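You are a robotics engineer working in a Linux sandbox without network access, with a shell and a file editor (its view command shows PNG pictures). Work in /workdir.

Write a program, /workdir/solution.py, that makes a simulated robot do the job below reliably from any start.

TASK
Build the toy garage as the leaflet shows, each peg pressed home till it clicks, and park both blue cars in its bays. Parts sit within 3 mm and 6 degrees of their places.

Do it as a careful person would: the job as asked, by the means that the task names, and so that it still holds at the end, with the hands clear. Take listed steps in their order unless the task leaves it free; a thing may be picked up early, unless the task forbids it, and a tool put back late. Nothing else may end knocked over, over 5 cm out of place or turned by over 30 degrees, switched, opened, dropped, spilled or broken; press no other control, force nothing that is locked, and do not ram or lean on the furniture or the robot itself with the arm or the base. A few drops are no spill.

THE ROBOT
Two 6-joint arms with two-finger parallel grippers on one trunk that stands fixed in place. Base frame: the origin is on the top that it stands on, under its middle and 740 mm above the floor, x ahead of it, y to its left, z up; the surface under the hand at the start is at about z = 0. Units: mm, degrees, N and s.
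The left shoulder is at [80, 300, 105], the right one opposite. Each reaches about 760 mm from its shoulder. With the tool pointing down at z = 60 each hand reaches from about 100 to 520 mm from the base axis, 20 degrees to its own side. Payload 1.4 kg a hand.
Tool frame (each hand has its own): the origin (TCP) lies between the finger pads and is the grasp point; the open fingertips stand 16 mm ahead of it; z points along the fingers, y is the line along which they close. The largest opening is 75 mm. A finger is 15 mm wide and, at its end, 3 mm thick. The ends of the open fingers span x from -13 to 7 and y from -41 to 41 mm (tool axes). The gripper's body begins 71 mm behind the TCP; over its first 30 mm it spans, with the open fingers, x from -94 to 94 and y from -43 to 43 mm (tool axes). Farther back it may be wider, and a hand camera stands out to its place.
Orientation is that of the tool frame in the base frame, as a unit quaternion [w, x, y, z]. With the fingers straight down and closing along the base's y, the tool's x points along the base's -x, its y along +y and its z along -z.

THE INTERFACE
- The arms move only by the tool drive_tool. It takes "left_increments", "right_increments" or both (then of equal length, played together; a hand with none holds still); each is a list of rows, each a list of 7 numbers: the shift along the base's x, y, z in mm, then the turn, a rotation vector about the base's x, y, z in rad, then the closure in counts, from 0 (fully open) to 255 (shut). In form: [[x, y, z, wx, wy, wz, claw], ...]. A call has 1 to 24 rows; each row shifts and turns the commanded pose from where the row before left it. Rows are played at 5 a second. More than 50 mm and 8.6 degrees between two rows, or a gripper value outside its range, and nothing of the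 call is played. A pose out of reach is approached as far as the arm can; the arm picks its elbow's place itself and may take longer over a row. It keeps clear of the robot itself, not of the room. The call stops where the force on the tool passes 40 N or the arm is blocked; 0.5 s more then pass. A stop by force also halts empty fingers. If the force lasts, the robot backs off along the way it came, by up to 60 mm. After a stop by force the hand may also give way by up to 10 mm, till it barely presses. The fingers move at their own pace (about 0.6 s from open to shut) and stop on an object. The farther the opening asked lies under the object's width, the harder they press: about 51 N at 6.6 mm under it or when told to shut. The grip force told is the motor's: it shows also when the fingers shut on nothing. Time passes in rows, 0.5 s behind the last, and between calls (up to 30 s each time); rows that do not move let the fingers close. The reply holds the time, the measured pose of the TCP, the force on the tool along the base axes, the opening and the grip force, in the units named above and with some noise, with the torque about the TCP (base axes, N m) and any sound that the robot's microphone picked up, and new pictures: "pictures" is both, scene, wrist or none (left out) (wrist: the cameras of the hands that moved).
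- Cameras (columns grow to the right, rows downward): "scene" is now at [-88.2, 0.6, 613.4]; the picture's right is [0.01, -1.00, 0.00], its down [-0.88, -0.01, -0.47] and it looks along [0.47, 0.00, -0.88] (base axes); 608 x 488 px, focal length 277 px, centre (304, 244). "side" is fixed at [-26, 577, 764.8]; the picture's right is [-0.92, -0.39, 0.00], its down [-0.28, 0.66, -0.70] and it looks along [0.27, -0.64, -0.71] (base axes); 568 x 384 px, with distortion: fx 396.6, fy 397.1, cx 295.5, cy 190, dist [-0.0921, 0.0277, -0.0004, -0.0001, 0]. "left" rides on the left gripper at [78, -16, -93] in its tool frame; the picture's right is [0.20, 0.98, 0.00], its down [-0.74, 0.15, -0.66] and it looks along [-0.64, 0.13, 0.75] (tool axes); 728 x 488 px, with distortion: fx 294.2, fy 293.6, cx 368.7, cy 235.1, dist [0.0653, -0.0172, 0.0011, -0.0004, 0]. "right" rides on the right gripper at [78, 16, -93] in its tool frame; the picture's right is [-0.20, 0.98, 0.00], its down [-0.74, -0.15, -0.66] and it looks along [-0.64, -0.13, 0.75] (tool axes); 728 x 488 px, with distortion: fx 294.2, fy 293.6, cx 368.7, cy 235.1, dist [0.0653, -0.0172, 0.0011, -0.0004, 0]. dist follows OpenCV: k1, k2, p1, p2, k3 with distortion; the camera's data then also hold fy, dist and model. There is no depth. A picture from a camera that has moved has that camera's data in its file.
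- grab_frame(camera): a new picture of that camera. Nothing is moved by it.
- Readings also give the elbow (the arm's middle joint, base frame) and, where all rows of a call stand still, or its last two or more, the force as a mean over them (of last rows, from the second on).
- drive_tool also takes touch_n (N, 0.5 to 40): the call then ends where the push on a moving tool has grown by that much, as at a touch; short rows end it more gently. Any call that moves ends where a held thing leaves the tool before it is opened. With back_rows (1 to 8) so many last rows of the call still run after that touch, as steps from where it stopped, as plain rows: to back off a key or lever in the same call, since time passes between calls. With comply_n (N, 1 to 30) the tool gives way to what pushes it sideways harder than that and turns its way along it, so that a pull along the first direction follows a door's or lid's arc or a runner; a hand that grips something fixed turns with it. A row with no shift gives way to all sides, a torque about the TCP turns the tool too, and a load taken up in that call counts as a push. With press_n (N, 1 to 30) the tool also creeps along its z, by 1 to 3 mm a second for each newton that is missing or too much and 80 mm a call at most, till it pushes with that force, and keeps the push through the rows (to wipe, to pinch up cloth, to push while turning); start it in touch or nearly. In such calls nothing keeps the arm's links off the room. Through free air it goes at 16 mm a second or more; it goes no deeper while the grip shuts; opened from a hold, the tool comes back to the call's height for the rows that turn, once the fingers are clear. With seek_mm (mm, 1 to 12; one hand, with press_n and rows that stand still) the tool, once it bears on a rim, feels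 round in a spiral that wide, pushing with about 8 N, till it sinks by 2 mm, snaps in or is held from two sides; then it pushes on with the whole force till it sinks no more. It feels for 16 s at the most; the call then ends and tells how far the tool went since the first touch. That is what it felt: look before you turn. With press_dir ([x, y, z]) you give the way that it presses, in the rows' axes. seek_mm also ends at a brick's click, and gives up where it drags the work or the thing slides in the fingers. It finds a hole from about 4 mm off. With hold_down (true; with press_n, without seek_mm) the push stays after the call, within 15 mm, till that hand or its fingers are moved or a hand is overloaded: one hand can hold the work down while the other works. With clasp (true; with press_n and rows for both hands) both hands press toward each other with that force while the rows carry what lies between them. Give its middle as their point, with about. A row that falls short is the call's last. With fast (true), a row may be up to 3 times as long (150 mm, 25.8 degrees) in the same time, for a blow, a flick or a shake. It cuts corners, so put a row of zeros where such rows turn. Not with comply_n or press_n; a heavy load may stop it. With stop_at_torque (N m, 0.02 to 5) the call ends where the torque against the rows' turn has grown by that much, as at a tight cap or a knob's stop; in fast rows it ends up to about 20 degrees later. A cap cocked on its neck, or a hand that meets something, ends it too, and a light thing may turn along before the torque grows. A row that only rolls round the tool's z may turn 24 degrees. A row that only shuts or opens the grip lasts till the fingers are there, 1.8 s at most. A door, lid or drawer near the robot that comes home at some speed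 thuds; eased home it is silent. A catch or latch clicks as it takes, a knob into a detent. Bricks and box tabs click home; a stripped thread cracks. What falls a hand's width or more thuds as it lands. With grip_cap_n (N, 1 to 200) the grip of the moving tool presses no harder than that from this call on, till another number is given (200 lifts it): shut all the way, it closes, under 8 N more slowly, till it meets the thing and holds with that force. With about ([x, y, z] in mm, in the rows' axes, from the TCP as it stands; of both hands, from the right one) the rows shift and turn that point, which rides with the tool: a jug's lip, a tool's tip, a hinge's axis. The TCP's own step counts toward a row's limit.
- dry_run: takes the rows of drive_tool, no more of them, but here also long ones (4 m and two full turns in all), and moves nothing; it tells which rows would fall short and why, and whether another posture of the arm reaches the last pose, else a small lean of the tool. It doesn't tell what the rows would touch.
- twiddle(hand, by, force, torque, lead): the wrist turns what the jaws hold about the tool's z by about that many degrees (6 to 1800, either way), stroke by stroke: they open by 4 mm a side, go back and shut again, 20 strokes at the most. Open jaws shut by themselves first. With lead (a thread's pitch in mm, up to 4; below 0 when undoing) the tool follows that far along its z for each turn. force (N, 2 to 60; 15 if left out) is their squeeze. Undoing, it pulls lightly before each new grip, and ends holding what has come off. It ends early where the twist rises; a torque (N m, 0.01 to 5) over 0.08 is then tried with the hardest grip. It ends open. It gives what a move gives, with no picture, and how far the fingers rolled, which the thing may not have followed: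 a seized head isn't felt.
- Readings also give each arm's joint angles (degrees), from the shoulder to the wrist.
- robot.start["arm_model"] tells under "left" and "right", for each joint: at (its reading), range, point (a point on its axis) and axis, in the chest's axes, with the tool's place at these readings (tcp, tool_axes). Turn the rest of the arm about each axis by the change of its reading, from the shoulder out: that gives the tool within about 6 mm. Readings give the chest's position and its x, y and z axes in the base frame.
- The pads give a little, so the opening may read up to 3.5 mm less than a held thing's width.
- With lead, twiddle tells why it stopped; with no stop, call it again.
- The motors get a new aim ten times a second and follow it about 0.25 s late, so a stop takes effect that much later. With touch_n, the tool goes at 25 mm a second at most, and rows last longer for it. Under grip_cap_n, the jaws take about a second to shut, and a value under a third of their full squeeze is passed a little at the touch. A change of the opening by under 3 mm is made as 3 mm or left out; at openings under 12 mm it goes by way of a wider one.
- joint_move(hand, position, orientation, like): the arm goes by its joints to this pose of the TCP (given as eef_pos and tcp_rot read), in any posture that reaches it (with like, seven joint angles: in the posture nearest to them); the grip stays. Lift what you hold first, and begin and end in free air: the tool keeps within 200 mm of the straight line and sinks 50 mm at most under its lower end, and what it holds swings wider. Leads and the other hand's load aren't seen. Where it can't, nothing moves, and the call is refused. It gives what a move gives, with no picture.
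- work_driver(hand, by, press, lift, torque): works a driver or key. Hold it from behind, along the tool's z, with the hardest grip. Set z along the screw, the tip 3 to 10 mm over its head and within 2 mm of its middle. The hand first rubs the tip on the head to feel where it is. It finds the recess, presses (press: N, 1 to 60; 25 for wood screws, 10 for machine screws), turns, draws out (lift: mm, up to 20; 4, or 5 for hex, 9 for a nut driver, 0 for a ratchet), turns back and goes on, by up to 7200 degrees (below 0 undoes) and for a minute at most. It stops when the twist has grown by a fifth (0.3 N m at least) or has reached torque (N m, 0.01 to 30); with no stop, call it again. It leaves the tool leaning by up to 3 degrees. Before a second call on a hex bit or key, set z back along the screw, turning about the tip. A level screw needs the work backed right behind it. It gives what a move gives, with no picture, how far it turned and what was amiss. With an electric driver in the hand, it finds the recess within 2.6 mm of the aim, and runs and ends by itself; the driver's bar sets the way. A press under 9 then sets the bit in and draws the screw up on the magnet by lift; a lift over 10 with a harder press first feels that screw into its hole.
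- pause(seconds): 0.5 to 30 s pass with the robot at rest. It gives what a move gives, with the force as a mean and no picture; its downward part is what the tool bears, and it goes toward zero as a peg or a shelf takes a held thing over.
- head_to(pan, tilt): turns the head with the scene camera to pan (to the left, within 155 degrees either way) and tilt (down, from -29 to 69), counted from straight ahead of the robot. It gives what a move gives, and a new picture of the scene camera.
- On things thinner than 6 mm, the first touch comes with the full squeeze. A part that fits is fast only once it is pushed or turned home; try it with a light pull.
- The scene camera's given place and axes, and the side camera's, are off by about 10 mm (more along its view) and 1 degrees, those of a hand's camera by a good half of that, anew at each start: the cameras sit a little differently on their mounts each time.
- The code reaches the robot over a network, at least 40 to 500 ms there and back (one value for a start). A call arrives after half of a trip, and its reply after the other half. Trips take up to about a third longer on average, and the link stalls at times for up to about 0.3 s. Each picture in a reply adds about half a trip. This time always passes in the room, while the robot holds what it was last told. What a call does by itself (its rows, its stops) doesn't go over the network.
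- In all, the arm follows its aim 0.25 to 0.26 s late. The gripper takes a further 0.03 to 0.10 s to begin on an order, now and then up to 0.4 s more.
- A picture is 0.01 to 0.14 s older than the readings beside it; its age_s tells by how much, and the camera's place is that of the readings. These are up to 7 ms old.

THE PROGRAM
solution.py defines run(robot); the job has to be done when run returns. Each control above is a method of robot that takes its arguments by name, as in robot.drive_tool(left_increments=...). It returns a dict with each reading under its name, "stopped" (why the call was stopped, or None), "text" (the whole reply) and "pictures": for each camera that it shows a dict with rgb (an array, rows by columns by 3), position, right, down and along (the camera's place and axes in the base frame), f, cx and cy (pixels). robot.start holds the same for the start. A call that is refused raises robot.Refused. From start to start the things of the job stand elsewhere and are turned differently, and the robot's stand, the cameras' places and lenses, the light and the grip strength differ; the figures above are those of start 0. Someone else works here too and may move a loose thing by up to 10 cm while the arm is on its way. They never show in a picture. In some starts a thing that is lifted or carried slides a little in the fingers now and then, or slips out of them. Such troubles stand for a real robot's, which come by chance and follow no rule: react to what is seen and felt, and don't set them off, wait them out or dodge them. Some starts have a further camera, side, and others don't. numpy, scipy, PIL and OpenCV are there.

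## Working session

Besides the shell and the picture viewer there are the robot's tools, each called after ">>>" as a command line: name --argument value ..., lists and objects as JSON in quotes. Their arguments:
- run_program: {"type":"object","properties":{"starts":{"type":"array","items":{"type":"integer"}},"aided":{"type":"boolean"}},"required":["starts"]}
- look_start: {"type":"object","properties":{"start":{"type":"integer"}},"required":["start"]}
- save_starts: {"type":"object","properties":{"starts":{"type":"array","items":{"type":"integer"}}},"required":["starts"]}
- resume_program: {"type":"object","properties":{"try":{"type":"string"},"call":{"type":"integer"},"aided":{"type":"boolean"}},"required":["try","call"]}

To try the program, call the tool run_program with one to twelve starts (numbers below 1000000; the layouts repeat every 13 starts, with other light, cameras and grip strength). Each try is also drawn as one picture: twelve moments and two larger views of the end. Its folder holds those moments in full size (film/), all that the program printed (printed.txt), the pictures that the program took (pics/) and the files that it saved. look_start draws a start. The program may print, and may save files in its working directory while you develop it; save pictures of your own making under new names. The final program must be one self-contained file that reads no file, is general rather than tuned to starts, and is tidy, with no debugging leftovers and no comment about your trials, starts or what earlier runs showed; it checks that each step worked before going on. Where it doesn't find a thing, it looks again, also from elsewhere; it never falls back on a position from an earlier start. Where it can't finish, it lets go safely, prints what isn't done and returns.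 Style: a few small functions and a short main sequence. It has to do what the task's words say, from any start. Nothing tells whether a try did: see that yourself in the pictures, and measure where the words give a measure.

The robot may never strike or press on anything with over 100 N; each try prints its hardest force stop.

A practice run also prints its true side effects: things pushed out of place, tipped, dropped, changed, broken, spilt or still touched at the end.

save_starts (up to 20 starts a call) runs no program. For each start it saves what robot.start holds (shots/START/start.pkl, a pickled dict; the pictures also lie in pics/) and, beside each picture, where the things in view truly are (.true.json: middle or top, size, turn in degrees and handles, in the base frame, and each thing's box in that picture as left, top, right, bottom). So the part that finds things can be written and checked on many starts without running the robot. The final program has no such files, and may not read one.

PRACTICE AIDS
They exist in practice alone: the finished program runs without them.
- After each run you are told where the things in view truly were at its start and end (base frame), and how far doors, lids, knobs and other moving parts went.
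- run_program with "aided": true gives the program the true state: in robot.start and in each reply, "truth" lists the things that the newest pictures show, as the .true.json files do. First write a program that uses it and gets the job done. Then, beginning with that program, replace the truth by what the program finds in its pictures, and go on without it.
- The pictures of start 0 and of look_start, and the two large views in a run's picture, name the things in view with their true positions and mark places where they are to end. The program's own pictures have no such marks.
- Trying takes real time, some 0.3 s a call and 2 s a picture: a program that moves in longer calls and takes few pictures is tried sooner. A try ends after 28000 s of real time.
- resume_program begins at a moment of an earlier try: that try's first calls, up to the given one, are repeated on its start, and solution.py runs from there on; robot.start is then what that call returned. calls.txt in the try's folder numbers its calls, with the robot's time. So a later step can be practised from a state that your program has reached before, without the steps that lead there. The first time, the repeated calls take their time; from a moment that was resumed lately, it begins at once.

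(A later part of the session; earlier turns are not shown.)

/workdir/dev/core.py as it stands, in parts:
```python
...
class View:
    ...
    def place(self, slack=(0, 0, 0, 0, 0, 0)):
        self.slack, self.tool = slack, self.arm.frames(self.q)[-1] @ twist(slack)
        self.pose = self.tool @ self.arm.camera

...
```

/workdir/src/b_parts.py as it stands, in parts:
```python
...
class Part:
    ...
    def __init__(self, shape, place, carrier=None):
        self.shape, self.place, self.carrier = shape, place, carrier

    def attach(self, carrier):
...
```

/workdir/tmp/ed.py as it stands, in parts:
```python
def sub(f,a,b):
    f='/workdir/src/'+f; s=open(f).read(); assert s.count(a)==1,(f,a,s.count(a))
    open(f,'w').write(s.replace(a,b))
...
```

```bash
cd /workdir; cat src/i_skills.py src/j_main.py; cat dev/full.py; cat build.py
```

```text
# ---------------------------------------------------------------- handling parts

HELD = np.array([3, 0.5, 3, 0.7, 4, 0.7])
STILL_HELD = np.array([0.7, 0.4, 0.7, 0.5, 1, 0.5])
RESTING = np.array([1, 1, 1, 0.7, 0.7, 1.5])
SLIDING = np.array([1.5, 1.5, 0.01, 0.01, 0.01, 1])
FIXED = np.full(6, 0.05)
ASTRAY = np.array([3, 3, 3, 0.6, 0.6, 0.6])


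class Gone(Trouble):
    """A part is not where it was."""

    def __init__(self, part):
        super().__init__(f'a {part.shape.name} is not where it was')
        self.part = part


def track(bench, view, part, doubts, spread):
    """Fits a part where it was, or nearby if it clearly fits better there. Returns the share found of its outline."""
    others, fits = [other for other in bench.parts if other is not part], []
    for scale in (0, 1, 2):
        trial = copy.copy(part)
        if scale:
            snap([view], trial, scale * spread, 2.5 * scale)
        share, count = adjust([copy.copy(view)], {trial: spread if scale else doubts}, others, (3, 2, 2), slack=FIXED)[trial]
        fits.append((share * min(1, count / 25) - 0.1 * bool(scale), share, trial.place))
    dbg('      track', part.shape.name, count, np.round([f[1] for f in fits], 2))  #dbg
    _, share, part.place = max(fits, key=lambda fit: fit[0])
    return share if count > 12 else 1


def bearings(bench, arm, marks=(), rough=False, target=None, grip=STILL_HELD):
    """Takes a picture and corrects by it the arm's reckoning, the marks' places and that of the hand's load.

    Returns the share found of each mark's outline, and the number of samples looked for.
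    """
    view, load, found = bench.look(arm), arm.load, {}
    dbg_state(bench, arm, marks, rough)  #dbg
    if load:
        slid = load.place @ arm.grasp
        load.place = twist(np.r_[slid[:3, 3], rotvec(slid)] * [1, 0, 1, 0, 1, 0]) @ inv(arm.grasp)
        if arm.gap < 1.5 or track(bench, view, load, grip, HELD) < 0.4:
            raise Gone(load)
    shown = [part for part in marks if view.shows(apply(part.pose, part.shape.points[:60])).mean() > 0.1]
    if shown:
        if rough:
            align(view, shown, [4, 4, 4, 1, 1, 1])
        doubts = {part: FIXED if part.carrier else SLIDING if part.shape is BASE else RESTING for part in shown}
        found = adjust([view], doubts, bench.parts, (6, 4, 2.5, 2)[not rough:], slack=ASTRAY)
        if target in shown:
            found[target] = track(bench, view, target, LOOSE / 2, LOOSE), found[target][1]
        if max(share for share, _ in found.values()) > 0.4:
            arm.drift = view.tool @ inv(arm.pose) @ arm.drift
    dbg_view(bench, arm, view, found)  #dbg
    return found


def take(bench, arm, part, number, marks):
    """Brings the open hand round the part, looking twice on the way, and shuts it."""
    grasps = GRASPS[part.shape]
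    grasp, arm.leeway = grasps.poses[number], grasps.gaps[number]
    arm.open(arm.leeway)
    bench.travel(arm, arm.solve(part.pose @ grasp @ BACK_OFF[3]), min(part.lowest, 4))
    for k, ahead in enumerate((BACK_OFF[1], EYE)):
        found = bearings(bench, arm, marks, not k, None if part.carrier else part)
        for mark, (share, count) in found.items():
            if count > 25 and share < 0.45 if mark is part else count > 80 and share < 0.2 and not bench.mishaps:
                raise Trouble(f'the {arm.name} hand does not see what it is to take') if mark.carrier else Gone(mark)
        if k:
            arm.settle(part.pose @ grasp @ BACK_OFF[1], (0, 0, 10), [2.5, 2.5, 4, 4, 4, 4], tries=2)
        arm.line(part.pose @ grasp @ ahead)
    arm.settle(part.pose @ grasp, (0, 0, 5), [1.5, 1.5, 1.5, 3, 3, 3], tries=2)
    dbg('  at grasp', six(inv(part.pose @ grasp) @ arm.pose), arm.force)  #dbg
    arm.open(0)
    dbg('  gap', arm.gap, grasps.widths[number], arm.force)  #dbg
    if arm.gap < 1.5 or abs(arm.gap + 1 - grasps.widths[number]) > 5:
        let_go(arm)
        raise Trouble(f'the {arm.name} hand has missed') if part.carrier else Gone(part)
    arm.load, arm.grasp = part, grasp
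    part.attach(arm)


def let_go(arm):
    """Opens the hand a little and draws it back."""
    arm.load = None
    arm.open(arm.leeway)
    arm.line(arm.pose @ BACK_OFF[3], 16)


def fetch(bench, shape, seat):
    """Picks up whichever loose part of that kind suits the seat best."""
    loose = [part for part in bench.parts if part.shape is shape and not part.carrier]
    if not loose:
        raise Trouble(f'no {shape.name} is to be seen')
    part, arm, number = choose_pick(bench, loose, bench.base.pose @ seat)
    dbg('pick', part.shape.name, part.centre, arm.name, number, (part.pose @ GRASPS[part.shape].poses[number])[:3, 2])  #dbg
    bench.park(bench.other(arm))
    part.source = part.centre
    take(bench, arm, part, number, [p for p in bench.parts if not p.carrier and norm(p.centre - part.centre) < 130])
    arm.line(raised(arm.pose, 35))
    bearings(bench, arm, grip=HELD / 2)
    return part


def hand_over(bench, part, number, posture):
    giver, taker = part.carrier, bench.other(part.carrier)
    dbg('hand over', number, posture)  #dbg
    bench.travel(giver, posture)
    bearings(bench, giver)
    take(bench, taker, part, number, [part])
    let_go(giver)
    bearings(bench, taker, grip=HELD)
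    bench.park(giver)


def pass_on(bench, part, seat):
    """Passes the part from hand to hand till it is held so that it can be seated. Returns the seat, turned to suit."""
    for hand_overs in (3, 2, 1, 0):
        arm = part.carrier
        direct = seat_costs(bench, arm, part, bench.base.pose @ seat, inv(part.place)[None], np.array([arm.leeway]))[:, 0]
        dbg('  direct', arm.name, direct)  #dbg
        if direct.min() < HAND_OVER_COST + 1 or not hand_overs:
            break
        costs = costs_to_go(bench, part, bench.base.pose @ seat, hand_overs - 1)[int(arm is bench.arms[0])]
        costs += GRASPS[part.shape].meeting(inv(part.place), arm.leeway) + bench.rng.random(len(costs)) * bench.mishaps
        cost, number, posture = choose_hand_over(bench, part, costs)
        dbg('  via', costs.min(), cost)  #dbg
        if cost >= direct.min():
            break
        hand_over(bench, part, number, posture)
    if not np.isfinite(direct.min()):
        set_aside(bench, part.carrier)
        raise Gone(part)
    return seat @ part.shape.turns[direct.argmin()]


def set_aside(bench, arm):
    """Lays what the hand holds on a free spot of the table, near where it came from."""
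    part, count = arm.load, 1500
    spots = bench.rng.uniform([150, bench.middle - 400, 4], [420, bench.middle + 400, 4], (count, 3))
    spots[:count // 5, :2] = part.source[:2]
    rests = np.array(part.shape.rests)[bench.rng.integers(len(part.shape.rests), size=count)]
    poses = shift(*spots.T) @ turn(Z, bench.rng.uniform(0, 360, count)) @ rests
    tools = poses @ inv(part.place)
    costs = stop_costs(bench, arm, part, tools, np.full(count, arm.leeway), 2)[0] + norm(spots - part.source) / 100
    for other in bench.parts:
        if other is not part:
            room = other.shape.solids.distance(apply(inv(other.pose) @ poses, part.shape.points[:60])).min(1)
            costs[room < 12] = np.inf
    if np.isfinite(costs.min()):
        bench.travel(arm, arm.solve(raised(tools[costs.argmin()], 35)))
    for _ in range(60):
        if arm.force[Z] < 3 and part.lowest > -2:
            arm.line(raised(arm.pose, -max(4, part.lowest - 20)))
    part.attach(None)
    let_go(arm)


PEG_HEIGHT = {PUMP: 9, PILLAR: 10, DECK: 12, RAMP: 9, SIGN: 9, LAMP: 9, RAIL: 8, CAR: 0}
STAND_OFF = 3


class Seating:
    """Bringing a held part into its seat."""

    def __init__(self, bench, part, seat):
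        self.bench, self.part, self.seat, self.arm = bench, part, seat, part.carrier
        self.socket, self.contact = shift(*part.shape.socket or (0, 0, 0)), PEG_HEIGHT[part.shape]
        self.marks = [p for p in bench.parts if bench.base in (p, p.carrier) and (p.place[Z, 3] > 80) == (seat[Z, 3] > 85)]

    @property
    def home(self):
        """The tool's pose when the part is seated."""
        return self.bench.base.pose @ self.seat @ inv(self.part.place)

    @property
    def point(self):
        """The socket, in the tool's frame."""
        return (self.part.place @ self.socket)[:3, 3]

    @property
    def off(self):
        """How far the socket is from its place."""
        return apply(self.arm.pose, self.point) - apply(self.home, self.point)

    def look(self, rough=False):
        found = bearings(self.bench, self.arm, self.marks, rough)
        if sum((share - 0.45) * count for share, count in found.values()) <= 0:
            raise Gone(self.bench.base)
        dbg('  off', self.off, rotvec(self.arm.pose @ inv(self.home)))  #dbg

    def approach(self):
        """Comes to stand just over the seat; the ramp comes from the side, to keep off the deck."""
        aside = shift(*self.bench.base.pose[:3, X] * 16 * (self.part.shape is RAMP))
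        self.bench.travel(self.arm, self.arm.solve(aside @ raised(self.home, self.contact + 28)))
        self.look(rough=True)
        self.arm.line(raised(self.home, self.contact + STAND_OFF + 1.5))

    def aim(self, offset):
        """Lines the socket up with that offset from its place, on the arc that the shoulder alone will take it."""
        arc = jacobian(self.arm.frames(self.arm.lagging), apply(self.arm.pose, self.point))[1]
        slant, lean = arc[:2] / arc[Z], min(2, 55 / self.part.shape.radius)
        goal = shift(*offset + slant * STAND_OFF, self.contact + STAND_OFF) @ self.home
        self.arm.settle(goal, self.point, [0.45, 0.45, 1.5, 1.3 * lean, 1.3 * lean, 0.8 * lean], slant, 4)
        return arc[Z]

    def peck(self, offset):
        """Lowers the part onto its peg and, if it catches there, jiggles it. Tells whether it has slipped over it."""
        arm, shoulder = self.arm, np.eye(6)[1]
        sinking = self.aim(offset)
        dbg('  aimed', offset, self.off, rotvec(self.arm.pose @ inv(self.home)))  #dbg
        stroke = (self.contact - 6 - self.off[Z]) / sinking
        arm.drive([arm.q + arm.sag + shoulder * (arm.friction + stroke * share) for share in np.linspace(0, 1, 5)], 2)
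        dbg('  pecked', self.off, arm.force)  #dbg
        if self.off[Z] > self.contact - 4:
            frames, socket, pressing = arm.frames(arm.q), apply(arm.pose, self.point), arm.aim
            circle = turn(Z, np.arange(0, 720, 45))[:, :3, X] * min(2.2, 1 + 0.3 * arm.force[Z])
            arm.drive([*[pressing + strain(frames, socket, force) for force in circle], pressing])
            dbg('  jiggled', self.off, arm.force)  #dbg
        if self.off[Z] > self.contact - 4:
            self.look()
        return self.off[Z] < self.contact - 3

    def press(self):
        """Pushes ever harder, straight down, till the part snaps home."""
        arm = self.arm
        arm.heard = ''
        arm.line(self.home)
        dbg('  down', self.off, arm.force)  #dbg
        q = arm.solve(self.home)
        for force in (10, 17, 22, 27, 31):
            if 'snap' not in arm.heard or self.part.shape is DECK:
                arm.drive([q + arm.sag + strain(arm.frames(q), apply(self.home, self.point), -force * UPRIGHT)], 2)
                dbg('  press', force, self.off, arm.force)  #dbg
        arm.drive([q + arm.sag])
        self.look()  #dbg
        return 'snap' in arm.heard

    def press_home(self):
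        """Tries where the peg most likely is, by what was seen and by where the part has landed so far."""
        self.approach()
        sight = unit(self.home[:3, :3] @ (self.arm.camera[:3, 3] - self.point))
        pegs = self.bench.rng.normal(size=(1500, 4)) @ np.r_[0.6 * np.eye(3), [1.3 * sight]]
        near, odds = abs(pegs[:, None, :2] - pegs[:200, :2]).max(2) < 0.9, np.ones(len(pegs))
        for k in range(8):
            self.look()
            if self.peck(pegs[(odds @ near).argmax(), :2] * bool(k)) and self.press():
                return
            miss = self.off - pegs - self.contact * UPRIGHT
            odds *= np.where(abs(miss[:, :2]).max(1) < 1, 0.25, 1) * (np.exp(-miss[:, Z] ** 2 / 2) + 0.1)
            self.arm.line(raised(self.arm.pose, self.contact + STAND_OFF + 2 - self.off[Z]))
        raise Trouble(f'the {self.part.shape.name} does not go home')

    def set_down(self):
        self.approach()
        self.look()
        sinking = self.aim(np.zeros(2))
        self.arm.drive([self.arm.q + self.arm.sag + np.eye(6)[1] * (self.arm.friction - (self.off[Z] + 2) / sinking)], 3)
        dbg('  down', self.off, self.arm.force)  #dbg
        self.arm.relax()


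def mount(bench, shape, seat):
    """Brings one part of that kind into the seat."""
    part = next((arm.load for arm in bench.arms if arm.load), None) or fetch(bench, shape, seat)
    seat = pass_on(bench, part, seat)
    arm, seating = part.carrier, Seating(bench, part, seat)
    dbg('seat', arm.name, seating.home[:3, 2], six(inv(part.place)))  #dbg
    if shape is CAR:
        seating.set_down()
        part.attach(None)
        let_go(arm)
        share, _ = bearings(bench, arm, [*seating.marks, part], target=part)[part]
        off = inv(bench.base.pose @ seat) @ part.pose
        dbg('  parked', six(off))  #dbg
        if share < 0.45:
            raise Gone(part)
        if norm(off[:2, 3]) > 2.2 or norm(rotvec(off)) > 4:
            raise Trouble('the car stands askew')
        part.carrier, part.place = bench.base, seat
    else:
        seating.press_home()
        part.carrier, part.place = bench.base, seat
        let_go(arm)


def refind_base(bench):
    """Looks for the base again, with all that is built on it."""
    base, views = bench.base, []
    arm = next((arm for arm in bench.arms if arm.load), min(bench.arms, key=lambda arm: norm(arm.foot[:3, 3] - base.centre)))
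    bench.park(bench.other(arm))
    views = look_at(bench, arm, apply(base.pose, [(60, 0, 14), (0, 0, 14), (-60, 0, 14)]), floor=170)
    found = candidates(views, BASE, base.centre - 220, base.centre + 220, 0)
    if not found or found[0][0] < 0.4:
        raise Trouble('the base is not to be seen')
    place = raised(found[0][1].place, -found[0][1].place[Z, 3])
    base.place = max(place, place @ turn(Z, 180), key=lambda pose: pose[:3, X] @ base.place[:3, X])
    adjust(views, {base: FLAT}, bench.parts)


def recover(bench, trouble):
    """Gets the hands free and the picture of the table right again."""
    gone = getattr(trouble, 'part', None)
    for arm in bench.arms:
        if arm.load:
            arm.drive(still=3)
            if arm.gap < 1.5:
                gone, arm.load = arm.load, None
                gone.attach(None)
                arm.open(arm.leeway)
            elif arm.load is gone:
                set_aside(bench, arm)
    for arm in sorted(bench.arms, key=lambda arm: bool(arm.load)):
        if abs(arm.lagging - arm.parked).max() > 5:
            arm.line(raised(arm.pose, 25) if arm.load else arm.pose @ BACK_OFF[2])
    if gone is bench.base:
        refind_base(bench)
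    elif gone:
        bench.parts.remove(gone)
    if missing(bench):
        search(bench, [], (gone or bench.base).centre * [1, 1, 0])
    for arm in bench.arms:
        if bench.other(arm).load:
            bench.park(arm)


# ---------------------------------------------------------------- the job

def on_deck(x, y):
    return shift(x - 61, y, 90)


# The leaflet's steps: a kind of part and its seats on the base.
STEPS = [(PUMP, [shift(x, 0, 14) for x in (-85, -37)]),
         (PILLAR, [shift(x, y, 14) for x in (-122, 0) for y in (-68, 68)]),
         (DECK, [shift(-61, 0, 84)]),
         (RAMP, [shift(75.4, 0, 14)]),
         (SIGN, [on_deck(-62, 0)]),
         (LAMP, [on_deck(-62, y) for y in (-41, 41)]),
         (CAR, [on_deck(0, y) for y in (-34, 34)]),
         (RAIL, [on_deck(0, y) for y in (-73, 73)])]


def jobs(bench):
    """The seats in the leaflet's order; within a step, the far ones first."""
    return [(shape, seat) for shape, seats in STEPS for seat in sorted(seats, key=lambda s: -(bench.base.pose @ s)[X, 3])]


def count_built(bench):
    return sum(part.carrier is bench.base for part in bench.parts)


def persist(bench, shape, seat):
    """Mounts one part, recovering from mishaps."""
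    built, trouble = count_built(bench), None
    for bench.mishaps in range(7):
        try:
            if trouble:
                recover(bench, trouble)
            if count_built(bench) == built:
                mount(bench, shape, seat)
            return
        except Trouble as mishap:
            print(mishap)
            trouble = mishap
    raise trouble


def run(robot):
    bench = Bench(robot)
    survey(bench)
    for shape, seat in jobs(bench):
        persist(bench, shape, seat)
import sys; sys.path.insert(0,'/workdir/dev')
from drv import *
def body(robot):
    bench=Bench(robot); survey(bench); print([(p.shape.name,p.centre.round()) for p in bench.parts])
    for shape,seat in jobs(bench):
        core.dbg_mark(bench,shape.name); persist(bench,shape,seat)
    core.dbg_mark(bench,'end')
    for a in sorted(bench.arms,key=lambda a:-abs(a.lagging-a.parked).max()): bench.park(a)
def run(robot): wrap(robot,body)
import glob,sys,re
src=''.join(open(f).read() for f in sorted(glob.glob('/workdir/src/?_*.py')))
open('/workdir/dev/core.py','w').write(src)
if len(sys.argv)>1:
    out=''.join(l for l in src.splitlines(True) if not l.rstrip().endswith('#dbg'))
    open('/workdir/solution.py' if sys.argv[1]=='x' else sys.argv[1],'w').write(out.rstrip()+'\n')
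```

```bash
cd /workdir; cat dev/drv.py; cat dev/dv.py
```

```text
# development driver: logs, overlays, checkpoints
from dv import *
import traceback, copyreg, io
SHAPES={s.name:s for s in KINDS.values()}
class P(pickle.Pickler):
    def persistent_id(s,o):
        if isinstance(o,Shape): return o.name
        if isinstance(o,(Spy,Replay,Fake)): return 'robot'
        if isinstance(o,np.ndarray) and o.dtype==np.uint8 and o.ndim==3: return 'rgb'
def dump(o,f): P(open(f,'wb')).dump(o)
def undump(f,robot=None):
    class U(pickle.Unpickler):
        def persistent_load(s,k): return robot if k=='robot' else None if k=='rgb' else SHAPES[k]
    return U(open(f,'rb')).load()
PLAIN=None
def hooks(robot):
    def drive(arm,rows,opt,r):
        odd={k:v for k,v in r.items() if k not in robot.start and 'joints allow' not in k and 'mean force' not in k and k not in('truth',)}
        odd={k:v for k,v in odd.items() if not k.startswith('stop')}
        if odd or r['stopped']: print(f'    [{robot.n}] {arm.name} {str(r["stopped"] or "").replace("; the commanded pose is now the measured one","")} {odd}',flush=True)
    def view(bench,arm,v,found):
        s=' '.join(f'{p.shape.name}{"*" if p.carrier is arm else ""}:{a:.2f}/{n}' for p,(a,n) in found.items())
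        extra=''
        if arm.load: extra=f' slid {six(arm.load.place@arm.grasp)}'
        print(f'    [{robot.n}] look {arm.name} {np.array(v.slack)} {s}{extra}',flush=True)
        if robot.truth and arm.load:
            tb=[t for t in robot.truth if t['name']=='garage base']; c=[t for t in robot.truth if KINDS.get(t['name']) is arm.load.shape]
            if tb and c:
                mine=v.tool@arm.load.place; t=min(c,key=lambda t:norm(apply(mine,arm.load.shape.centre)-t['centre']))
                print('      truth-mine (base frame)',apply(inv(truth_part(tb[0]).pose),t['centre'])-apply(inv(bench.base.pose)@mine,arm.load.shape.centre),'yaw',round(t['yaw']-tb[0]['yaw'],1),'tilt',t['tilt'])
        cv2.imwrite(f'v{robot.n:04d}.jpg',draw(v,list(found))[:,:,::-1],[1,92])
    def mark(bench,name):
        dump(bench,f'cp{robot.n:04d}.pkl'); print(f'== checkpoint {robot.n} {name} cpu {time.process_time():.0f} clock {robot.last.get("clock")}',flush=True)
    def state(bench,arm,marks,rough): dump((bench,arm.name,rough,marks),f's{robot.n:04d}.pkl')
    core.dbg_drive,core.dbg_view,core.dbg_mark,core.dbg_state=drive,view,mark,state
def wrap(robot,body,n0=0):
    sys.stdout=open('out.txt','w'); robot=Spy(robot,False); robot.n=n0; hooks(robot)
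    try: body(robot)
    except Exception: print(traceback.format_exc())
    print('cpu',time.process_time(),robot.n)
    pickle.dump(robot.log,open('log.pkl','wb')); sys.stdout.flush()
def restore(robot,f):
    bench=undump(f,robot)
    pass
    return bench
import re
def pic_of(d,n,cam):
    "the picture of call n"
    fs=sorted(f for f in glob.glob(f'{d}/pics/*.png') if not os.path.basename(f).startswith('000_')); log=pickle.load(open(f'{d}/log.pkl','rb'))
    k=sum(1 for name,a,r in log[1:n] if a.get('pictures') or name in('grab_frame','head_to')); assert fs[k].endswith(cam+'.png'),fs[k]
    return np.ascontiguousarray(cv2.imread(fs[k])[:,:,::-1])
def load_log(d):
    "the Spy log with the pictures put back"
    log=pickle.load(open(f'{d}/log.pkl','rb')); fs=sorted(f for f in glob.glob(f'{d}/pics/*.png') if not os.path.basename(f).startswith('000_')); k=0
    for i,(n,a,r) in enumerate(log):
        if i and r.get('pictures'):
            (cam,p),=r['pictures'].items(); f=fs[k]; k+=1; assert f.endswith(cam+'.png'),(f,cam); r['pictures']=Lazy(cam,p,f)
    return log
class Lazy:
    def __init__(s,cam,base,f): s.cam,s.base,s.f=cam,base,f
    def get(s,k): return s[k] if k==s.cam else None
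    def __getitem__(s,k): return dict(s.base,rgb=np.ascontiguousarray(cv2.imread(s.f)[:,:,::-1]))
def crop(v,parts,focus,k=4,half=(75,75),raw=False):
    u=v.pixel(apply(v.sees(focus),focus.shape.centre)); x0=int(np.clip(u[0]-half[0],0,728-2*half[0])); y0=int(np.clip(u[1]-half[1],0,488-2*half[1]))
    im=draw(v,[] if raw else parts,k,not raw); return im[y0*k:(y0+2*half[1])*k,x0*k:(x0+2*half[0])*k]
def replay(d,cp,body,onview,n0=None):
    "re-runs body(bench) from a checkpoint on the logged replies"
    log=load_log(d); n=int(cp); r=Replay(log); r.k=n-(n0 or 0); bench=undump(f'{d}/cp{n:04d}.pkl',r)
    core.dbg=lambda *a:None; core.dbg_view=lambda b,a,v,f:onview(r.k+(n0 or 0),b,a,v,f)
    try: body(bench)
    except (AssertionError,IndexError,Trouble) as e: print('replay ended',repr(e))
    return bench
def next_job(bench):
    n=sum(p.carrier is bench.base for p in bench.parts); return list(jobs(bench))[n]
def state_at(d,n,n0=0):
    "bench, arm, marks, rough as they were at the look of call n; bearings() can be run on them"
    bench,name,rough,marks=undump(f'{d}/s{n:04d}.pkl',Fake(None)); arm=bench.arms[name=='right']
    arm.picture['rgb']=pic_of(d,n-n0,name); bench.look=lambda a:bench.view(a,a.picture)
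    return bench,arm,marks,rough
def joint_steps(d):
    "(call, arm, aims through the call, q before, q after, reply) for each drive"
    log=pickle.load(open(f'{d}/log.pkl','rb')); b=Bench(Fake(log[0][2])); T={a:chain(a.foot,a.q)[-1] for a in b.arms}; out=[]
    for n,(name,k,r) in enumerate(log):
        for a in b.arms:
            if name=='drive_tool' and a.name+'_increments' in k:
                aims=[unchain(a.foot,T[a])]; q0=a.q
                for row in k[a.name+'_increments']:
                    M=T[a].copy(); M[:3,3]+=row[:3]; M[:3,:3]=Rotation.from_rotvec(row[3:6]).as_matrix()@M[:3,:3]; T[a]=M; aims.append(unchain(a.foot,M))
                a.take(dict(r,pictures={})); out.append((n,a.name,np.array(aims),q0,a.q,r))
                if r['stopped']: T[a]=chain(a.foot,a.q)[-1]
    return out
import os; os.environ['OMP_NUM_THREADS']='1'; os.environ['OPENBLAS_NUM_THREADS']='1'
import pickle, time, json, sys
from core import *
import core
cv2.setNumThreads(1)
np.set_printoptions(precision=2, suppress=True, linewidth=190)
def save(f,im): cv2.imwrite(f if '/' in f else '/workdir/tmp/'+f,np.ascontiguousarray(im[:,:,::-1]))
def grid(ims,c):
    H=max(i.shape[0] for i in ims);W=max(i.shape[1] for i in ims)
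    ims=[cv2.copyMakeBorder(i,0,H-i.shape[0]+2,0,W-i.shape[1]+2,0) for i in ims]
    while len(ims)%c: ims.append(ims[0]*0)
    return np.vstack([np.hstack(ims[k:k+c]) for k in range(0,len(ims),c)])
def draw(v,parts,k=1,mask=True):
    im=v.rgb.copy()
    if mask: m=v.free<110; im[m]=im[m]//2+np.array([40,0,40],np.uint8)
    im=cv2.resize(im,None,fx=k,fy=k,interpolation=cv2.INTER_CUBIC)
    for p in parts:
        pts,al,col,out=visible_edges(v,p,parts)
        for u,o in zip(v.pixel(pts),out): cv2.circle(im,tuple(np.round((u+.5)*k-.5).astype(int)),int(k>1.5),(0,255,255) if o==1 else (255,0,255) if o>.2 else (255,255,0),-1)
    return im
class Fake:
    def __init__(s,r): s.start=r
KINDS={'garage base':BASE,'parking deck':DECK,'mini coupe':CAR,'fuel pump':PUMP,'pillar':PILLAR,'garage ramp':RAMP,'lamp post':LAMP,'parking sign':SIGN,'railing':RAIL}
def truth_part(t,sg=1):
    S=KINDS[t['name']]; return Part(S,shift(*t['centre'])@turn(Z,t['yaw'])@turn(X,sg*t['tilt'])@shift(*-S.centre))
def six(M): return np.r_[M[:3,3],rotvec(M)]
class Spy:
    """Wraps the robot; logs each call."""
    def __init__(s,robot,keep=True):
        s.r=robot; s.start=robot.start; s.Refused=robot.Refused; s.log=[('start',{},robot.start)]; s.keep=keep; s.n=0; s.truth=robot.start.get('truth'); s.last=robot.start
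    def __getattr__(s,name):
        f=getattr(s.r,name)
        def g(**k):
            r=f(**k); s.n+=1; s.last=r
            if r.get('truth'): s.truth=r['truth']
            s.log.append((name,k,r if s.keep else dict(r,pictures={c:dict(p,rgb=None) for c,p in r['pictures'].items()}))); return r
        return g
class Replay:
    def __init__(s,log): s.log=log; s.k=0; s.start=log[0][2]
    def __getattr__(s,name):
        def g(**k):
            s.k+=1; assert s.log[s.k][0]==name,(s.k,name,s.log[s.k][0]); return s.log[s.k][2]
        return g
import glob
def truth_of(s): return json.load(open(glob.glob(f'/workdir/shots/{s%13}/pics/*scene*true.json')[0]))['things']
def rebuild(log):
    bench=Bench(Fake(log[0][2])); views=[]
    for name,k,r in log[1:]:
        if name=='drive_tool':
            for a in bench.arms:
                if a.name+'_increments' in k: a.take(r)
        if k.get('pictures'):
            a=bench.arms['right_increments' in k]; views.append(bench.view(a,a.picture))
        if name=='grab_frame':
            a=bench.arms[k['camera']=='right']; views.append(bench.view(a,r['pictures'][a.name]))
    return bench,views
def compare(parts,T,show=True):
    "rigidly aligned (planar) errors against truth"
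    pr=[]
    for p in parts:
        c=[t for t in T if KINDS[t['name']] is p.shape]; t=min(c,key=lambda t:norm(p.centre-t['centre'])); pr.append((p,t))
    A=np.array([p.centre for p,t in pr]); B=np.array([t['centre'] for p,t in pr]); ok=norm(A-B)<35
    a,b=A[ok,:2]-A[ok,:2].mean(0),B[ok,:2]-B[ok,:2].mean(0); ang=np.degrees(np.arctan2((a[:,0]*b[:,1]-a[:,1]*b[:,0]).sum(),(a*b).sum()))
    M=shift(*B[ok,:2].mean(0))@turn(Z,ang)@shift(*-A[ok,:2].mean(0))
    out=[]
    for p,t in pr:
        e=apply(M,p.centre)-t['centre']; d=min(distance_between(p.shape,M@p.pose,truth_part(t,sg).pose[None])[0] for sg in (1,-1))
        out.append((p,e,d))
        if show: print('  ',p.shape.name,np.round(e,1),round(d,1),np.round(getattr(p,'quality',0),2))
    return out,M
```

```bash
cd /workdir; python - <<'E'
import sys; sys.path.insert(0,'tmp')
from ed import *
sub('src/b_parts.py',"self.shape, self.place, self.carrier = shape, place, carrier\n","self.shape, self.place, self.carrier, self.source = shape, place, carrier, place[:3, 3]\n") if False else None
E
cat tmp/ed.py; python build.py; cp dev/full.py solution.py; cat dev/sim.py
```

```text
def sub(f,a,b):
    f='/workdir/src/'+f; s=open(f).read(); assert s.count(a)==1,(f,a,s.count(a))
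    open(f,'w').write(s.replace(a,b))
def cut(f,a,b,new):
    f='/workdir/src/'+f; s=open(f).read(); assert s.count(a)==1,(f,a,s.count(a)); i=s.index(a); j=s.index(b,i+1) if b else len(s)
    open(f,'w').write(s[:i]+new+s[j:])
# kinematic stand-in for the robot: no pictures, perfect tracking
from dv import *
class Kin:
    class Refused(Exception): pass
    def __init__(s,st):
        s.start=st; s.r=dict(st); s.q={}; s.n=0; s.rows=0
        for h,sg in (('left',1),('right',-1)): s.q[h]=Arm(Fake(st),h,sg).q
    def drive_tool(s,**k):
        s.n+=1
        for h,sg in (('left',1),('right',-1)):
            rows=k.get(h+'_increments')
            if rows is None: continue
            f=shift(60,300*sg,0); T=chain(f,s.q[h])[-1]; s.rows+=len(rows)
            for r in rows:
                assert norm(np.array(r[:3]))<=50 and np.degrees(norm(np.array(r[3:6])))<=8.6,r
                T=T.copy(); T[:3,3]+=r[:3]; T[:3,:3]=Rotation.from_rotvec(r[3:6]).as_matrix()@T[:3,:3]
            q=s.q[h]=unchain(f,T); a=-sg
            s.r=dict(s.r); s.r[h+'_joint angles']=[a*q[0],q[1],0,q[2],q[3],90-a*q[4],a*q[5]]
            s.r[h+'_eef_pos']=T[:3,3]; s.r[h+'_tcp_rot']=np.roll(Rotation.from_matrix(T[:3,:3]).as_quat(),1); s.r[h+'_gripper_width']=75*(1-rows[-1][6]/255); s.r['stopped']=None
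        return s.r
    def grab_frame(s,camera): return s.start
if __name__=='__main__':
  for st in range(13):
    robot=Kin(pickle.load(open(f'../shots/{st}/start.pkl','rb'))); t=time.time()
    bench=Bench(robot); base=find_base(bench); bench.parts.append(base); bench.fence(base.centre[Y],440)
    views=tour(bench,base); print(st,[a.parked[0] for a in bench.arms],[sum(v.arm is a for v in views) for a in bench.arms],robot.n,robot.rows,time.time()-t)
    if st in (0,6): 
        for v in views: print(v.arm.name,v.q,v.pose[:3,3])
```

>>> run_program --starts '[0,2,9]' --aided true

```text
start 0: the program ran to its end; ended at 528 s after 283 calls; force stops 0; side effects: garage deck is still touched; picture: runs/018_start0/film.png
truly, at the start (base frame, mm): garage base middle [253.0, -2.0, 12.0], turned 46.0 degrees; parking deck middle [399.0, 291.0, 25.0], turned -90.0 degrees; mini coupe middle [240.0, -250.0, 17.0], turned -90.0 degrees; mini coupe middle [242.0, -386.0, 17.0], turned -132.0 degrees; fuel pump middle [361.0, -336.0, 12.0], turned -78.0 degrees; fuel pump middle [400.0, -392.0, 27.0], turned -90.0 degrees; pillar middle [465.0, -218.0, 45.0], turned -90.0 degrees; pillar middle [465.0, -276.0, 45.0], turned -90.0 degrees; pillar middle [465.0, -334.0, 45.0], turned -90.0 degrees; pillar middle [465.0, -392.0, 45.0], turned -90.0 degrees; garage ramp middle [254.0, 289.0, 45.0], turned -90.0 degrees; lamp post middle [400.0, -218.0, 38.0], turned -90.0 degrees; lamp post middle [400.0, -276.0, 38.0], turned -90.0 degrees; parking sign middle [330.0, -392.0, 36.0], turned -90.0 degrees; railing middle [328.0, -234.0, 9.0], turned 103.0 degrees; railing middle [294.0, -270.0, 16.0], turned -90.0 degrees
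truly, at the end (base frame, mm): garage base middle [210.0, -57.0, 12.0], turned 50.0 degrees; parking deck middle [195.0, -99.0, 114.0], turned 46.0 degrees; mini coupe middle [233.0, -285.0, 17.0], turned -84.0 degrees; mini coupe middle [249.0, -419.0, 17.0], turned -126.0 degrees; fuel pump middle [156.0, -123.0, 37.0], turned 50.0 degrees; fuel pump middle [186.0, -86.0, 37.0], turned 50.0 degrees; pillar middle [184.0, -195.0, 55.0], turned -40.0 degrees; pillar middle [80.0, -108.0, 55.0], turned -39.0 degrees; pillar middle [262.0, -100.0, 55.0], turned -40.0 degrees; pillar middle [157.0, -14.0, 55.0], turned -39.0 degrees; garage ramp middle [254.0, 289.0, 45.0], turned -90.0 degrees; lamp post middle [388.0, -235.0, 38.0], turned -84.0 degrees; lamp post middle [394.0, -293.0, 38.0], turned -84.0 degrees; parking sign middle [337.0, -416.0, 36.0], turned -84.0 degrees; railing middle [318.0, -259.0, 9.0], turned 109.0 degrees; railing middle [288.0, -298.0, 16.0], turned -84.0 degrees

start 2: the program ran to its end; ended at 872 s after 353 calls; force stops 0; side effects: garage pillar is still touched; picture: runs/018_start2/film.png
truly, at the start (base frame, mm): garage base middle [393.0, 190.0, 12.0], turned -98.0 degrees; parking deck middle [400.0, 490.0, 25.0], turned -90.0 degrees; mini coupe middle [240.0, -50.0, 17.0], turned -90.0 degrees; mini coupe middle [263.0, -195.0, 17.0], turned -32.0 degrees; fuel pump middle [385.0, -121.0, 12.0], turned -178.0 degrees; fuel pump middle [412.0, -214.0, 13.0], turned 94.0 degrees; pillar middle [465.0, -18.0, 45.0], turned -90.0 degrees; pillar middle [465.0, -76.0, 45.0], turned -90.0 degrees; pillar middle [465.0, -134.0, 45.0], turned -90.0 degrees; pillar middle [465.0, -192.0, 45.0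], turned -90.0 degrees; garage ramp middle [252.0, 516.0, 28.0], turned -77.0 degrees; lamp post middle [400.0, -18.0, 38.0], turned -90.0 degrees; lamp post middle [400.0, -76.0, 38.0], turned -90.0 degrees; parking sign middle [330.0, -192.0, 36.0], turned -90.0 degrees; railing middle [202.0, 40.0, 5.0], turned -1.0 degrees; railing middle [220.0, -126.0, 9.0], turned 100.0 degrees
truly, at the end (base frame, mm): garage base middle [371.0, 160.0, 28.0], turned -101.0 degrees; parking deck middle [400.0, 490.0, 25.0], turned -90.0 degrees; mini coupe middle [232.0, -43.0, 17.0], turned -88.0 degrees; mini coupe middle [261.0, -178.0, 17.0], turned -19.0 degrees; fuel pump middle [389.0, 245.0, 45.0], turned -101.0 degrees; fuel pump middle [379.0, 198.0, 50.0], turned -102.0 degrees; pillar middle [474.0, -34.0, 28.0], turned -100.0 degrees; pillar middle [440.0, 150.0, 68.0], turned -12.0 degrees; pillar middle [480.0, -78.0, 13.0], turned 124.0 degrees; pillar middle [463.0, 269.0, 57.0], turned -12.0 degrees; garage ramp middle [252.0, 516.0, 28.0], turned -77.0 degrees; lamp post middle [393.0, -46.0, 19.0], turned -86.0 degrees; lamp post middle [393.0, -108.0, 11.0], turned -90.0 degrees; parking sign middle [326.0, -177.0, 36.0], turned -87.0 degrees; railing middle [202.0, 40.0, 5.0], turned -1.0 degrees; railing middle [210.0, -119.0, 9.0], turned 96.0 degrees

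start 9: the program ran to its end; ended at 1367 s after 753 calls; force stops 0; side effects: garage deck is still touched; picture: runs/018_start9/film.png
truly, at the start (base frame, mm): garage base middle [220.0, -85.0, 12.0], turned -166.0 degrees; parking deck middle [372.0, 169.0, 25.0], turned -93.0 degrees; mini coupe middle [234.0, -312.0, 17.0], turned -151.0 degrees; mini coupe middle [240.0, -455.0, 17.0], turned -90.0 degrees; fuel pump middle [400.0, -434.0, 27.0], turned -90.0 degrees; fuel pump middle [383.0, -481.0, 12.0], turned 35.0 degrees; pillar middle [465.0, -318.0, 45.0], turned -90.0 degrees; pillar middle [465.0, -376.0, 45.0], turned -90.0 degrees; pillar middle [465.0, -434.0, 45.0], turned -90.0 degrees; pillar middle [465.0, -492.0, 45.0], turned -90.0 degrees; garage ramp middle [227.0, 176.0, 45.0], turned -93.0 degrees; lamp post middle [400.0, -318.0, 38.0], turned -90.0 degrees; lamp post middle [400.0, -376.0, 38.0], turned -90.0 degrees; parking sign middle [330.0, -492.0, 36.0], turned -90.0 degrees; railing middle [320.0, -429.0, 9.0], turned -123.0 degrees; railing middle [126.0, -441.0, 5.0], turned 49.0 degrees
truly, at the end (base frame, mm): garage base middle [221.0, -80.0, 12.0], turned -167.0 degrees; parking deck middle [277.0, -58.0, 112.0], turned -164.0 degrees; mini coupe middle [234.0, -312.0, 17.0], turned -151.0 degrees; mini coupe middle [240.0, -455.0, 17.0], turned -90.0 degrees; fuel pump middle [304.0, -60.0, 37.0], turned 13.0 degrees; fuel pump middle [257.0, -71.0, 37.0], turned -166.0 degrees; pillar middle [205.0, -14.0, 55.0], turned -76.0 degrees; pillar middle [356.0, -117.0, 55.0], turned 13.0 degrees; pillar middle [237.0, -146.0, 55.0], turned -76.0 degrees; pillar middle [324.0, 15.0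, 55.0], turned -75.0 degrees; garage ramp middle [227.0, 176.0, 45.0], turned -93.0 degrees; lamp post middle [400.0, -318.0, 38.0], turned -90.0 degrees; lamp post middle [400.0, -376.0, 38.0], turned -90.0 degrees; parking sign middle [330.0, -492.0, 36.0], turned -90.0 degrees; railing middle [320.0, -429.0, 9.0], turned -123.0 degrees; railing middle [126.0, -441.0, 5.0], turned 49.0 degrees
```

```bash
cd /workdir; cut -c1-200 runs/018_start0/out.txt | tail -150
```

```text
pick pillar [ 465.36 -405.79   47.75] right 330 [ 0.28 -0.01 -0.96]
      track pillar 73 [0.97 0.97 0.97]
    [176] look right [ 1.63 -3.99 -1.58 -0.28 -0.29 -0.19] pillar:0.97/73 pillar:0.97/116
      track pillar 72 [0.19 0.97 0.96]
    [178] look right [-0.14  0.29  1.27 -0.39 -0.31 -0.08] pillar:0.97/72 pillar:0.98/116
  at grasp [-0.29  0.94  0.26  0.04 -0.3   0.01] [-1.9 -0.3 -0.7]
  gap 17.1 18 [-3.6  0.2 -0.2]
      track pillar 72 [0.99 0.99 0.78]
    [183] look right [0 0 0 0 0 0]  slid [ 2.78  0.05 -1.77 -0.4  -2.27  0.13]
      truth-mine (base frame) [ 8.56  3.44 -2.73] yaw -135.0 tilt 0
  direct right [0.47 0.83  inf  inf]
seat right [ 0.16  0.15 -0.98] [  2.32  -0.05  55.78  -0.12 167.27  -0.62]
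      track pillar 71 [0.92 0.93 0.75]
    [186] look right [-0.67  1.77 -0.06 -0.05  0.15 -0.05] base:0.89/134 pillar:0.90/116 pump:0.95/132 slid [ 2.9   0.11 -1.99 -0.29 -2.26  0.16]
      truth-mine (base frame) [-0.2  -1.   -0.08] yaw -89.0 tilt 2
  off [ 2.82  7.03 34.1 ] [-0.98  1.05  0.37]
      track pillar 71 [0.94 0.99 0.76]
    [188] look right [ 0.29 -1.58  1.12  0.14  0.1   0.02] base:0.94/163 pillar:0.85/117 pump:0.91/65 pump:0.72/152 slid [ 2.88  0.09 -1.89 -0.25 -2.16  0.42]
      truth-mine (base frame) [ 0.12 -0.72  0.  ] yaw -90.0 tilt 1
  off [ 1.27 -0.94 12.  ] [-0.39  0.31 -0.52]
  aimed [-0. -0.] [ 1.64  3.33 15.38] [0.32 0.41 0.7 ]
  pecked [0.99 2.03 8.31] [-0.3 -2.2  2. ]
  jiggled [1.36 1.93 8.31] [-0.2 -1.7  3.2]
      track pillar 71 [0.96 0.73 0.79]
    [195] look right [-0.22  0.07 -1.28 -0.06 -0.17 -0.  ] base:0.93/158 pillar:0.87/116 pump:0.96/52 pump:0.76/152 slid [ 3.03  0.14 -2.08 -0.25 -2.33  0.12]
      truth-mine (base frame) [-0.09 -0.64  0.24] yaw -89.0 tilt 2
  off [1.28 2.   9.76] [-0.57  0.61  1.02]
      track pillar 71 [0.92 0.92 0.79]
    [197] look right [ 0.09  0.04  1.06  0.09  0.16 -0.01] base:0.88/163 pillar:0.89/116 pump:0.91/56 pump:0.84/152 slid [ 3.08  0.15 -2.16 -0.15 -2.34  0.22]
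      truth-mine (base frame) [ 0.13 -0.23  0.27] yaw -89.0 tilt 2
  off [ 0.3   0.25 13.74] [-1.02  0.76  0.84]
  aimed [0.13 0.01] [ 0.25  0.62 13.32] [-0.94  0.76  0.51]
  pecked [-0.02 -0.06  4.88] [-0.5 -2.1  0. ]
    [200] right  {'heard': 'snap'}
  down [-0.75 -0.1   0.49] [1.5 2.8 2.2]
      track pillar 58 [0.93 0.97 0.78]
    [202] look right [ 0.01  0.07 -0.3  -0.13 -0.01  0.02] base:0.95/115 pillar:0.79/117 pump:0.96/69 pump:0.76/152 slid [ 3.12  0.14 -1.87 -0.07 -3.57  0.03]
      truth-mine (base frame) [ 0.13 -0.68 -0.22] yaw -89.0 tilt 0
  off [-0.05  0.72  0.22] [ 0.58 -0.62  0.32]
== checkpoint 204 pillar cpu 28 clock 392.9
pick pillar [ 468.06 -286.63   45.63] right 330 [ 0.26 -0.02 -0.97]
      track pillar 73 [0.99 0.99 0.99]
    [207] look right [ 1.22 -0.53 -1.64  0.42 -0.02 -0.03] lamp:0.96/79 lamp:1.00/46 pillar:0.99/73
      track pillar 73 [1.   1.   0.99]
    [209] look right [ 0.19  1.35  0.97  0.23 -0.17 -0.16] lamp:0.96/79 lamp:0.55/33 pillar:1.00/73
  at grasp [ 0.35 -0.16  0.22  0.08 -0.19  0.16] [-3.2 -0.5  0. ]
  gap 17.1 18 [-2.5  0.6 -0.2]
      track pillar 71 [0.99 0.99 0.76]
    [214] look right [0 0 0 0 0 0]  slid [ 1.42 -0.02 -1.62 -0.78 -1.56  0.26]
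      truth-mine (base frame) [ 5.04  0.84 -2.63] yaw -135.0 tilt 2
  direct right [0.31 1.44  inf  inf]
seat right [ 0.18  0.15 -0.97] [  0.98   0.01  55.65  -0.23 166.55  -1.18]
      track pillar 72 [0.94 0.77 0.74]
    [216] look right [-0.71  0.34  0.53 -0.04  0.07 -0.05] base:0.81/203 pillar:0.99/118 pillar:0.96/23 pillar:0.80/117 pump:0.78/152 pump:0.88/138 slid [ 1.56  0.07 -1.79 -0.73 -1.73  0.39]
      truth-mine (base frame) [-0.29 -1.09  0.2 ] yaw -89.0 tilt 1
  off [ 1.31  2.59 40.8 ] [0.62 0.68 0.27]
      track pillar 71 [0.93 0.7  0.77]
    [218] look right [ 0.32 -0.78  0.    0.   -0.05  0.1 ] base:0.71/140 pillar:0.94/114 pillar:0.92/37 pillar:0.88/117 pump:0.85/152 pump:0.83/90 slid [ 1.86  0.04 -1.93 -0.44 -1.43  0.13]
      truth-mine (base frame) [-0.03 -1.73  0.46] yaw -89.0 tilt 1
  off [ 0.06 -0.95 13.55] [-0.53  0.12 -0.02]
  aimed [0. 0.] [ 0.23  1.06 13.22] [-0.53  0.18 -0.26]
  pecked [-0.36 -0.05  2.69] [ 0.1 -1.6 -0.2]
  down [0.46 0.42 1.51] [0.3 2.  0.7]
  press 10 [-0.28 -0.09  0.63] [0.6 0.4 7. ]
  press 17 [-0.51 -0.37 -0.16] [-0.7  0.6 14.8]
    [225] right  {'heard': 'snap'}
  press 22 [-0.79 -0.66 -1.56] [-1.1 -0.3 19.2]
      track pillar 59 [0.92 0.7  0.61]
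    [227] look right [ 0.42 -0.21  0.36  0.17  0.02  0.02] base:0.68/129 pillar:0.99/90 pillar:1.00/43 pillar:0.82/115 pump:0.88/152 pump:0.86/65 slid [ 1.92  0.09 -2.11 -0.2  -1.99  0.1 ]
      truth-mine (base frame) [ 0.51 -2.04  0.17] yaw -89.0 tilt 0
  off [ 0.01  0.41 -0.17] [ 0.2  -0.64 -0.52]
== checkpoint 229 deck cpu 30 clock 433.1
pick deck [405.78 287.67  25.22] left 23 [ 0.    0.49 -0.87]
      track deck 262 [0.63 0.63 0.63]
    [234] look left [-0.94  1.49  0.34 -0.03 -0.18 -0.02] deck:0.63/262
      track deck 250 [0.41 0.58 0.69]
    [236] look left [ 0.49 -0.84  1.55 -0.36 -0.48 -0.21] deck:0.69/251
  at grasp [ 0.29 -1.06 -0.25  0.37  0.04  0.37] [-0.9  0.7  0.6]
  gap 9.4 10 [ 0.2  0.1 -0.4]
      track deck 253 [0.66 0.44 0.37]
    [242] look left [0 0 0 0 0 0]  slid [-0.32 -0.08  1.52 -0.38 -0.53 -0.4 ]
      truth-mine (base frame) [-0.77 -0.65  1.32] yaw -135.0 tilt 0
  direct left [inf]
  via 18.934691180900675 21.258104412021673
hand over 12 [-28.4  -10.55 105.24  47.42  -1.81 -83.16]
      track deck 258 [0.61 0.46 0.41]
    [245] look left [0 0 0 0 0 0]  slid [-0.4  -0.11  1.51 -0.33 -0.51 -0.37]
      truth-mine (base frame) [ 1.23 -0.33 -2.06] yaw 35.0 tilt 49
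    [249] look right [-0.28  1.12 -3.74 -0.14 -3.86 -0.28] deck:0.62/108
    [251] look right [-0.14 -0.69 -0.15 -0.38  0.69 -0.19] deck:0.82/114
  at grasp [-2.42 -1.3  -0.29  0.12 -0.03  0.  ] [ 0.  -0.6  0.7]
  gap 9.4 10 [ 0.4  0.7 -0.1]
      track deck 68 [0.34 0.96 0.65]
    [258] look right [0 0 0 0 0 0]  slid [ 1.47 -0.04 -1.76  0.22 -3.56 -0.11]
      truth-mine (base frame) [ 3.58 -0.84 -5.44] yaw 34.0 tilt 47
  direct right [7.47]
  via 14.275697927144769 16.094238911250265
seat right [ 0.59  0.59 -0.55] [-24.38   0.04  20.25  -0.02 123.56   0.3 ]
      track deck 69 [0.89 0.81 0.61]
    [261] look right [ 0.8   0.42  1.91 -0.21  0.11  0.07] base:0.97/99 pillar:0.87/102 pillar:0.98/54 pillar:0.82/40 pump:0.95/19 pump:0.98/50 slid [ 1.51 -0.   -1.84  0.17 -3.57 -0.1 ]
      truth-mine (base frame) [ 0.75 -0.89  0.09] yaw -1.0 tilt 2
  off [-0.24 10.01 44.06] [-1.19  1.59 -1.02]
      track deck 66 [0.89 0.9  0.62]
    [263] look right [ 0.35 -0.14 -0.5  -0.03  0.12  0.06] base:0.80/122 pillar:0.97/100 pillar:0.83/54 pillar:0.58/67 pump:0.90/69 pump:0.91/32 pillar:0.44/34 slid [ 1.49 -0.03 -1.81  0.21 -3.58 -0.0
      truth-mine (base frame) [ 0.69 -0.92 -0.65] yaw 1.0 tilt 1
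  off [-2.09 -2.77 13.8 ] [-0.41  0.35  0.05]
  aimed [-0. -0.] [-0.41 -0.73 16.93] [ 0.37 -0.17 -0.1 ]
  pecked [-0.53 -0.77  4.31] [-1.2  0.6  0.2]
  down [0.08 0.37 0.53] [-1.1  1.5  1.1]
  press 10 [-2.74 -0.82 -5.49] [-0.4  0.8  7.6]
    [271] right  {'right hand out of reach, approached as far as the arm can': "row 1 (row 1: the arm would meet the robot's body; short by 6.0 mm and 1.0 degrees)"}
the right arm was stopped: right hand out of reach, approached as far as the arm can
  direct right [7.58]
  via 14.972144136382546 16.841890058307207
seat right [ 0.59  0.59 -0.55] [-24.33   0.04  20.24  -0.09 123.58   0.24]
    [274] right  {'right hand out of reach, approached as far as the arm can': "row 1 (row 1: the arm would meet the robot's body; short by 4.0 mm and 0.0 degrees)"}
the right arm was stopped: right hand out of reach, approached as far as the arm can
  direct right [7.6]
  via 14.977644090153362 17.027640586457053
seat right [ 0.59  0.59 -0.55] [-24.33   0.04  20.24  -0.09 123.58   0.24]
    [277] right  {'right hand out of reach, approached as far as the arm can': "row 1 (row 1: the arm would meet the robot's body; short by 4.0 mm and 0.0 degrees)"}
the right arm was stopped: right hand out of reach, approached as far as the arm can
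  direct right [7.6]
  via 16.43866084916823 18.21062497398216
seat right [ 0.59  0.59 -0.55] [-24.33   0.04  20.24  -0.09 123.58   0.24]
      track deck 66 [0.25 0.59 0.48]
    [281] look right [  1.75 -14.17  -1.14  -0.31   0.3    2.98] base:0.13/136 pillar:0.34/41 pillar:0.31/80 pillar:0.21/91 pump:0.01/116 pump:0.03/59 pillar:0.04/49 slid [10.36  1.31 -5.21 -0.49 -0.3
      truth-mine (base frame) [82.39 22.71  4.53] yaw -4.0 tilt 6
a base is not where it was
Traceback (most recent call last):
  File "/workdir/dev/drv.py", line 38, in wrap
    try: body(robot)
         ~~~~^^^^^^^
  File "solution.py", line 6, in body
    core.dbg_mark(bench,shape.name); persist(bench,shape,seat)
                                     ~~~~~~~^^^^^^^^^^^^^^^^^^
  File "/workdir/dev/core.py", line 1638, in persist
    recover(bench, trouble)
    ~~~~~~~^^^^^^^^^^^^^^^^
  File "/workdir/dev/core.py", line 1596, in recover
    refind_base(bench)
    ~~~~~~~~~~~^^^^^^^
  File "/workdir/dev/core.py", line 1572, in refind_base
    found = candidates(views, BASE, base.centre - 220, base.centre + 220, 0)
  File "/workdir/dev/core.py", line 815, in candidates
    k = k[np.argsort(-(tinted / (seen + 1))[k])[:2500]]
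                      ~~~~~~~~~~~~~~~~~~~~~^^^
TypeError: 'float' object is not subscriptable

cpu 32.441669038 283
```

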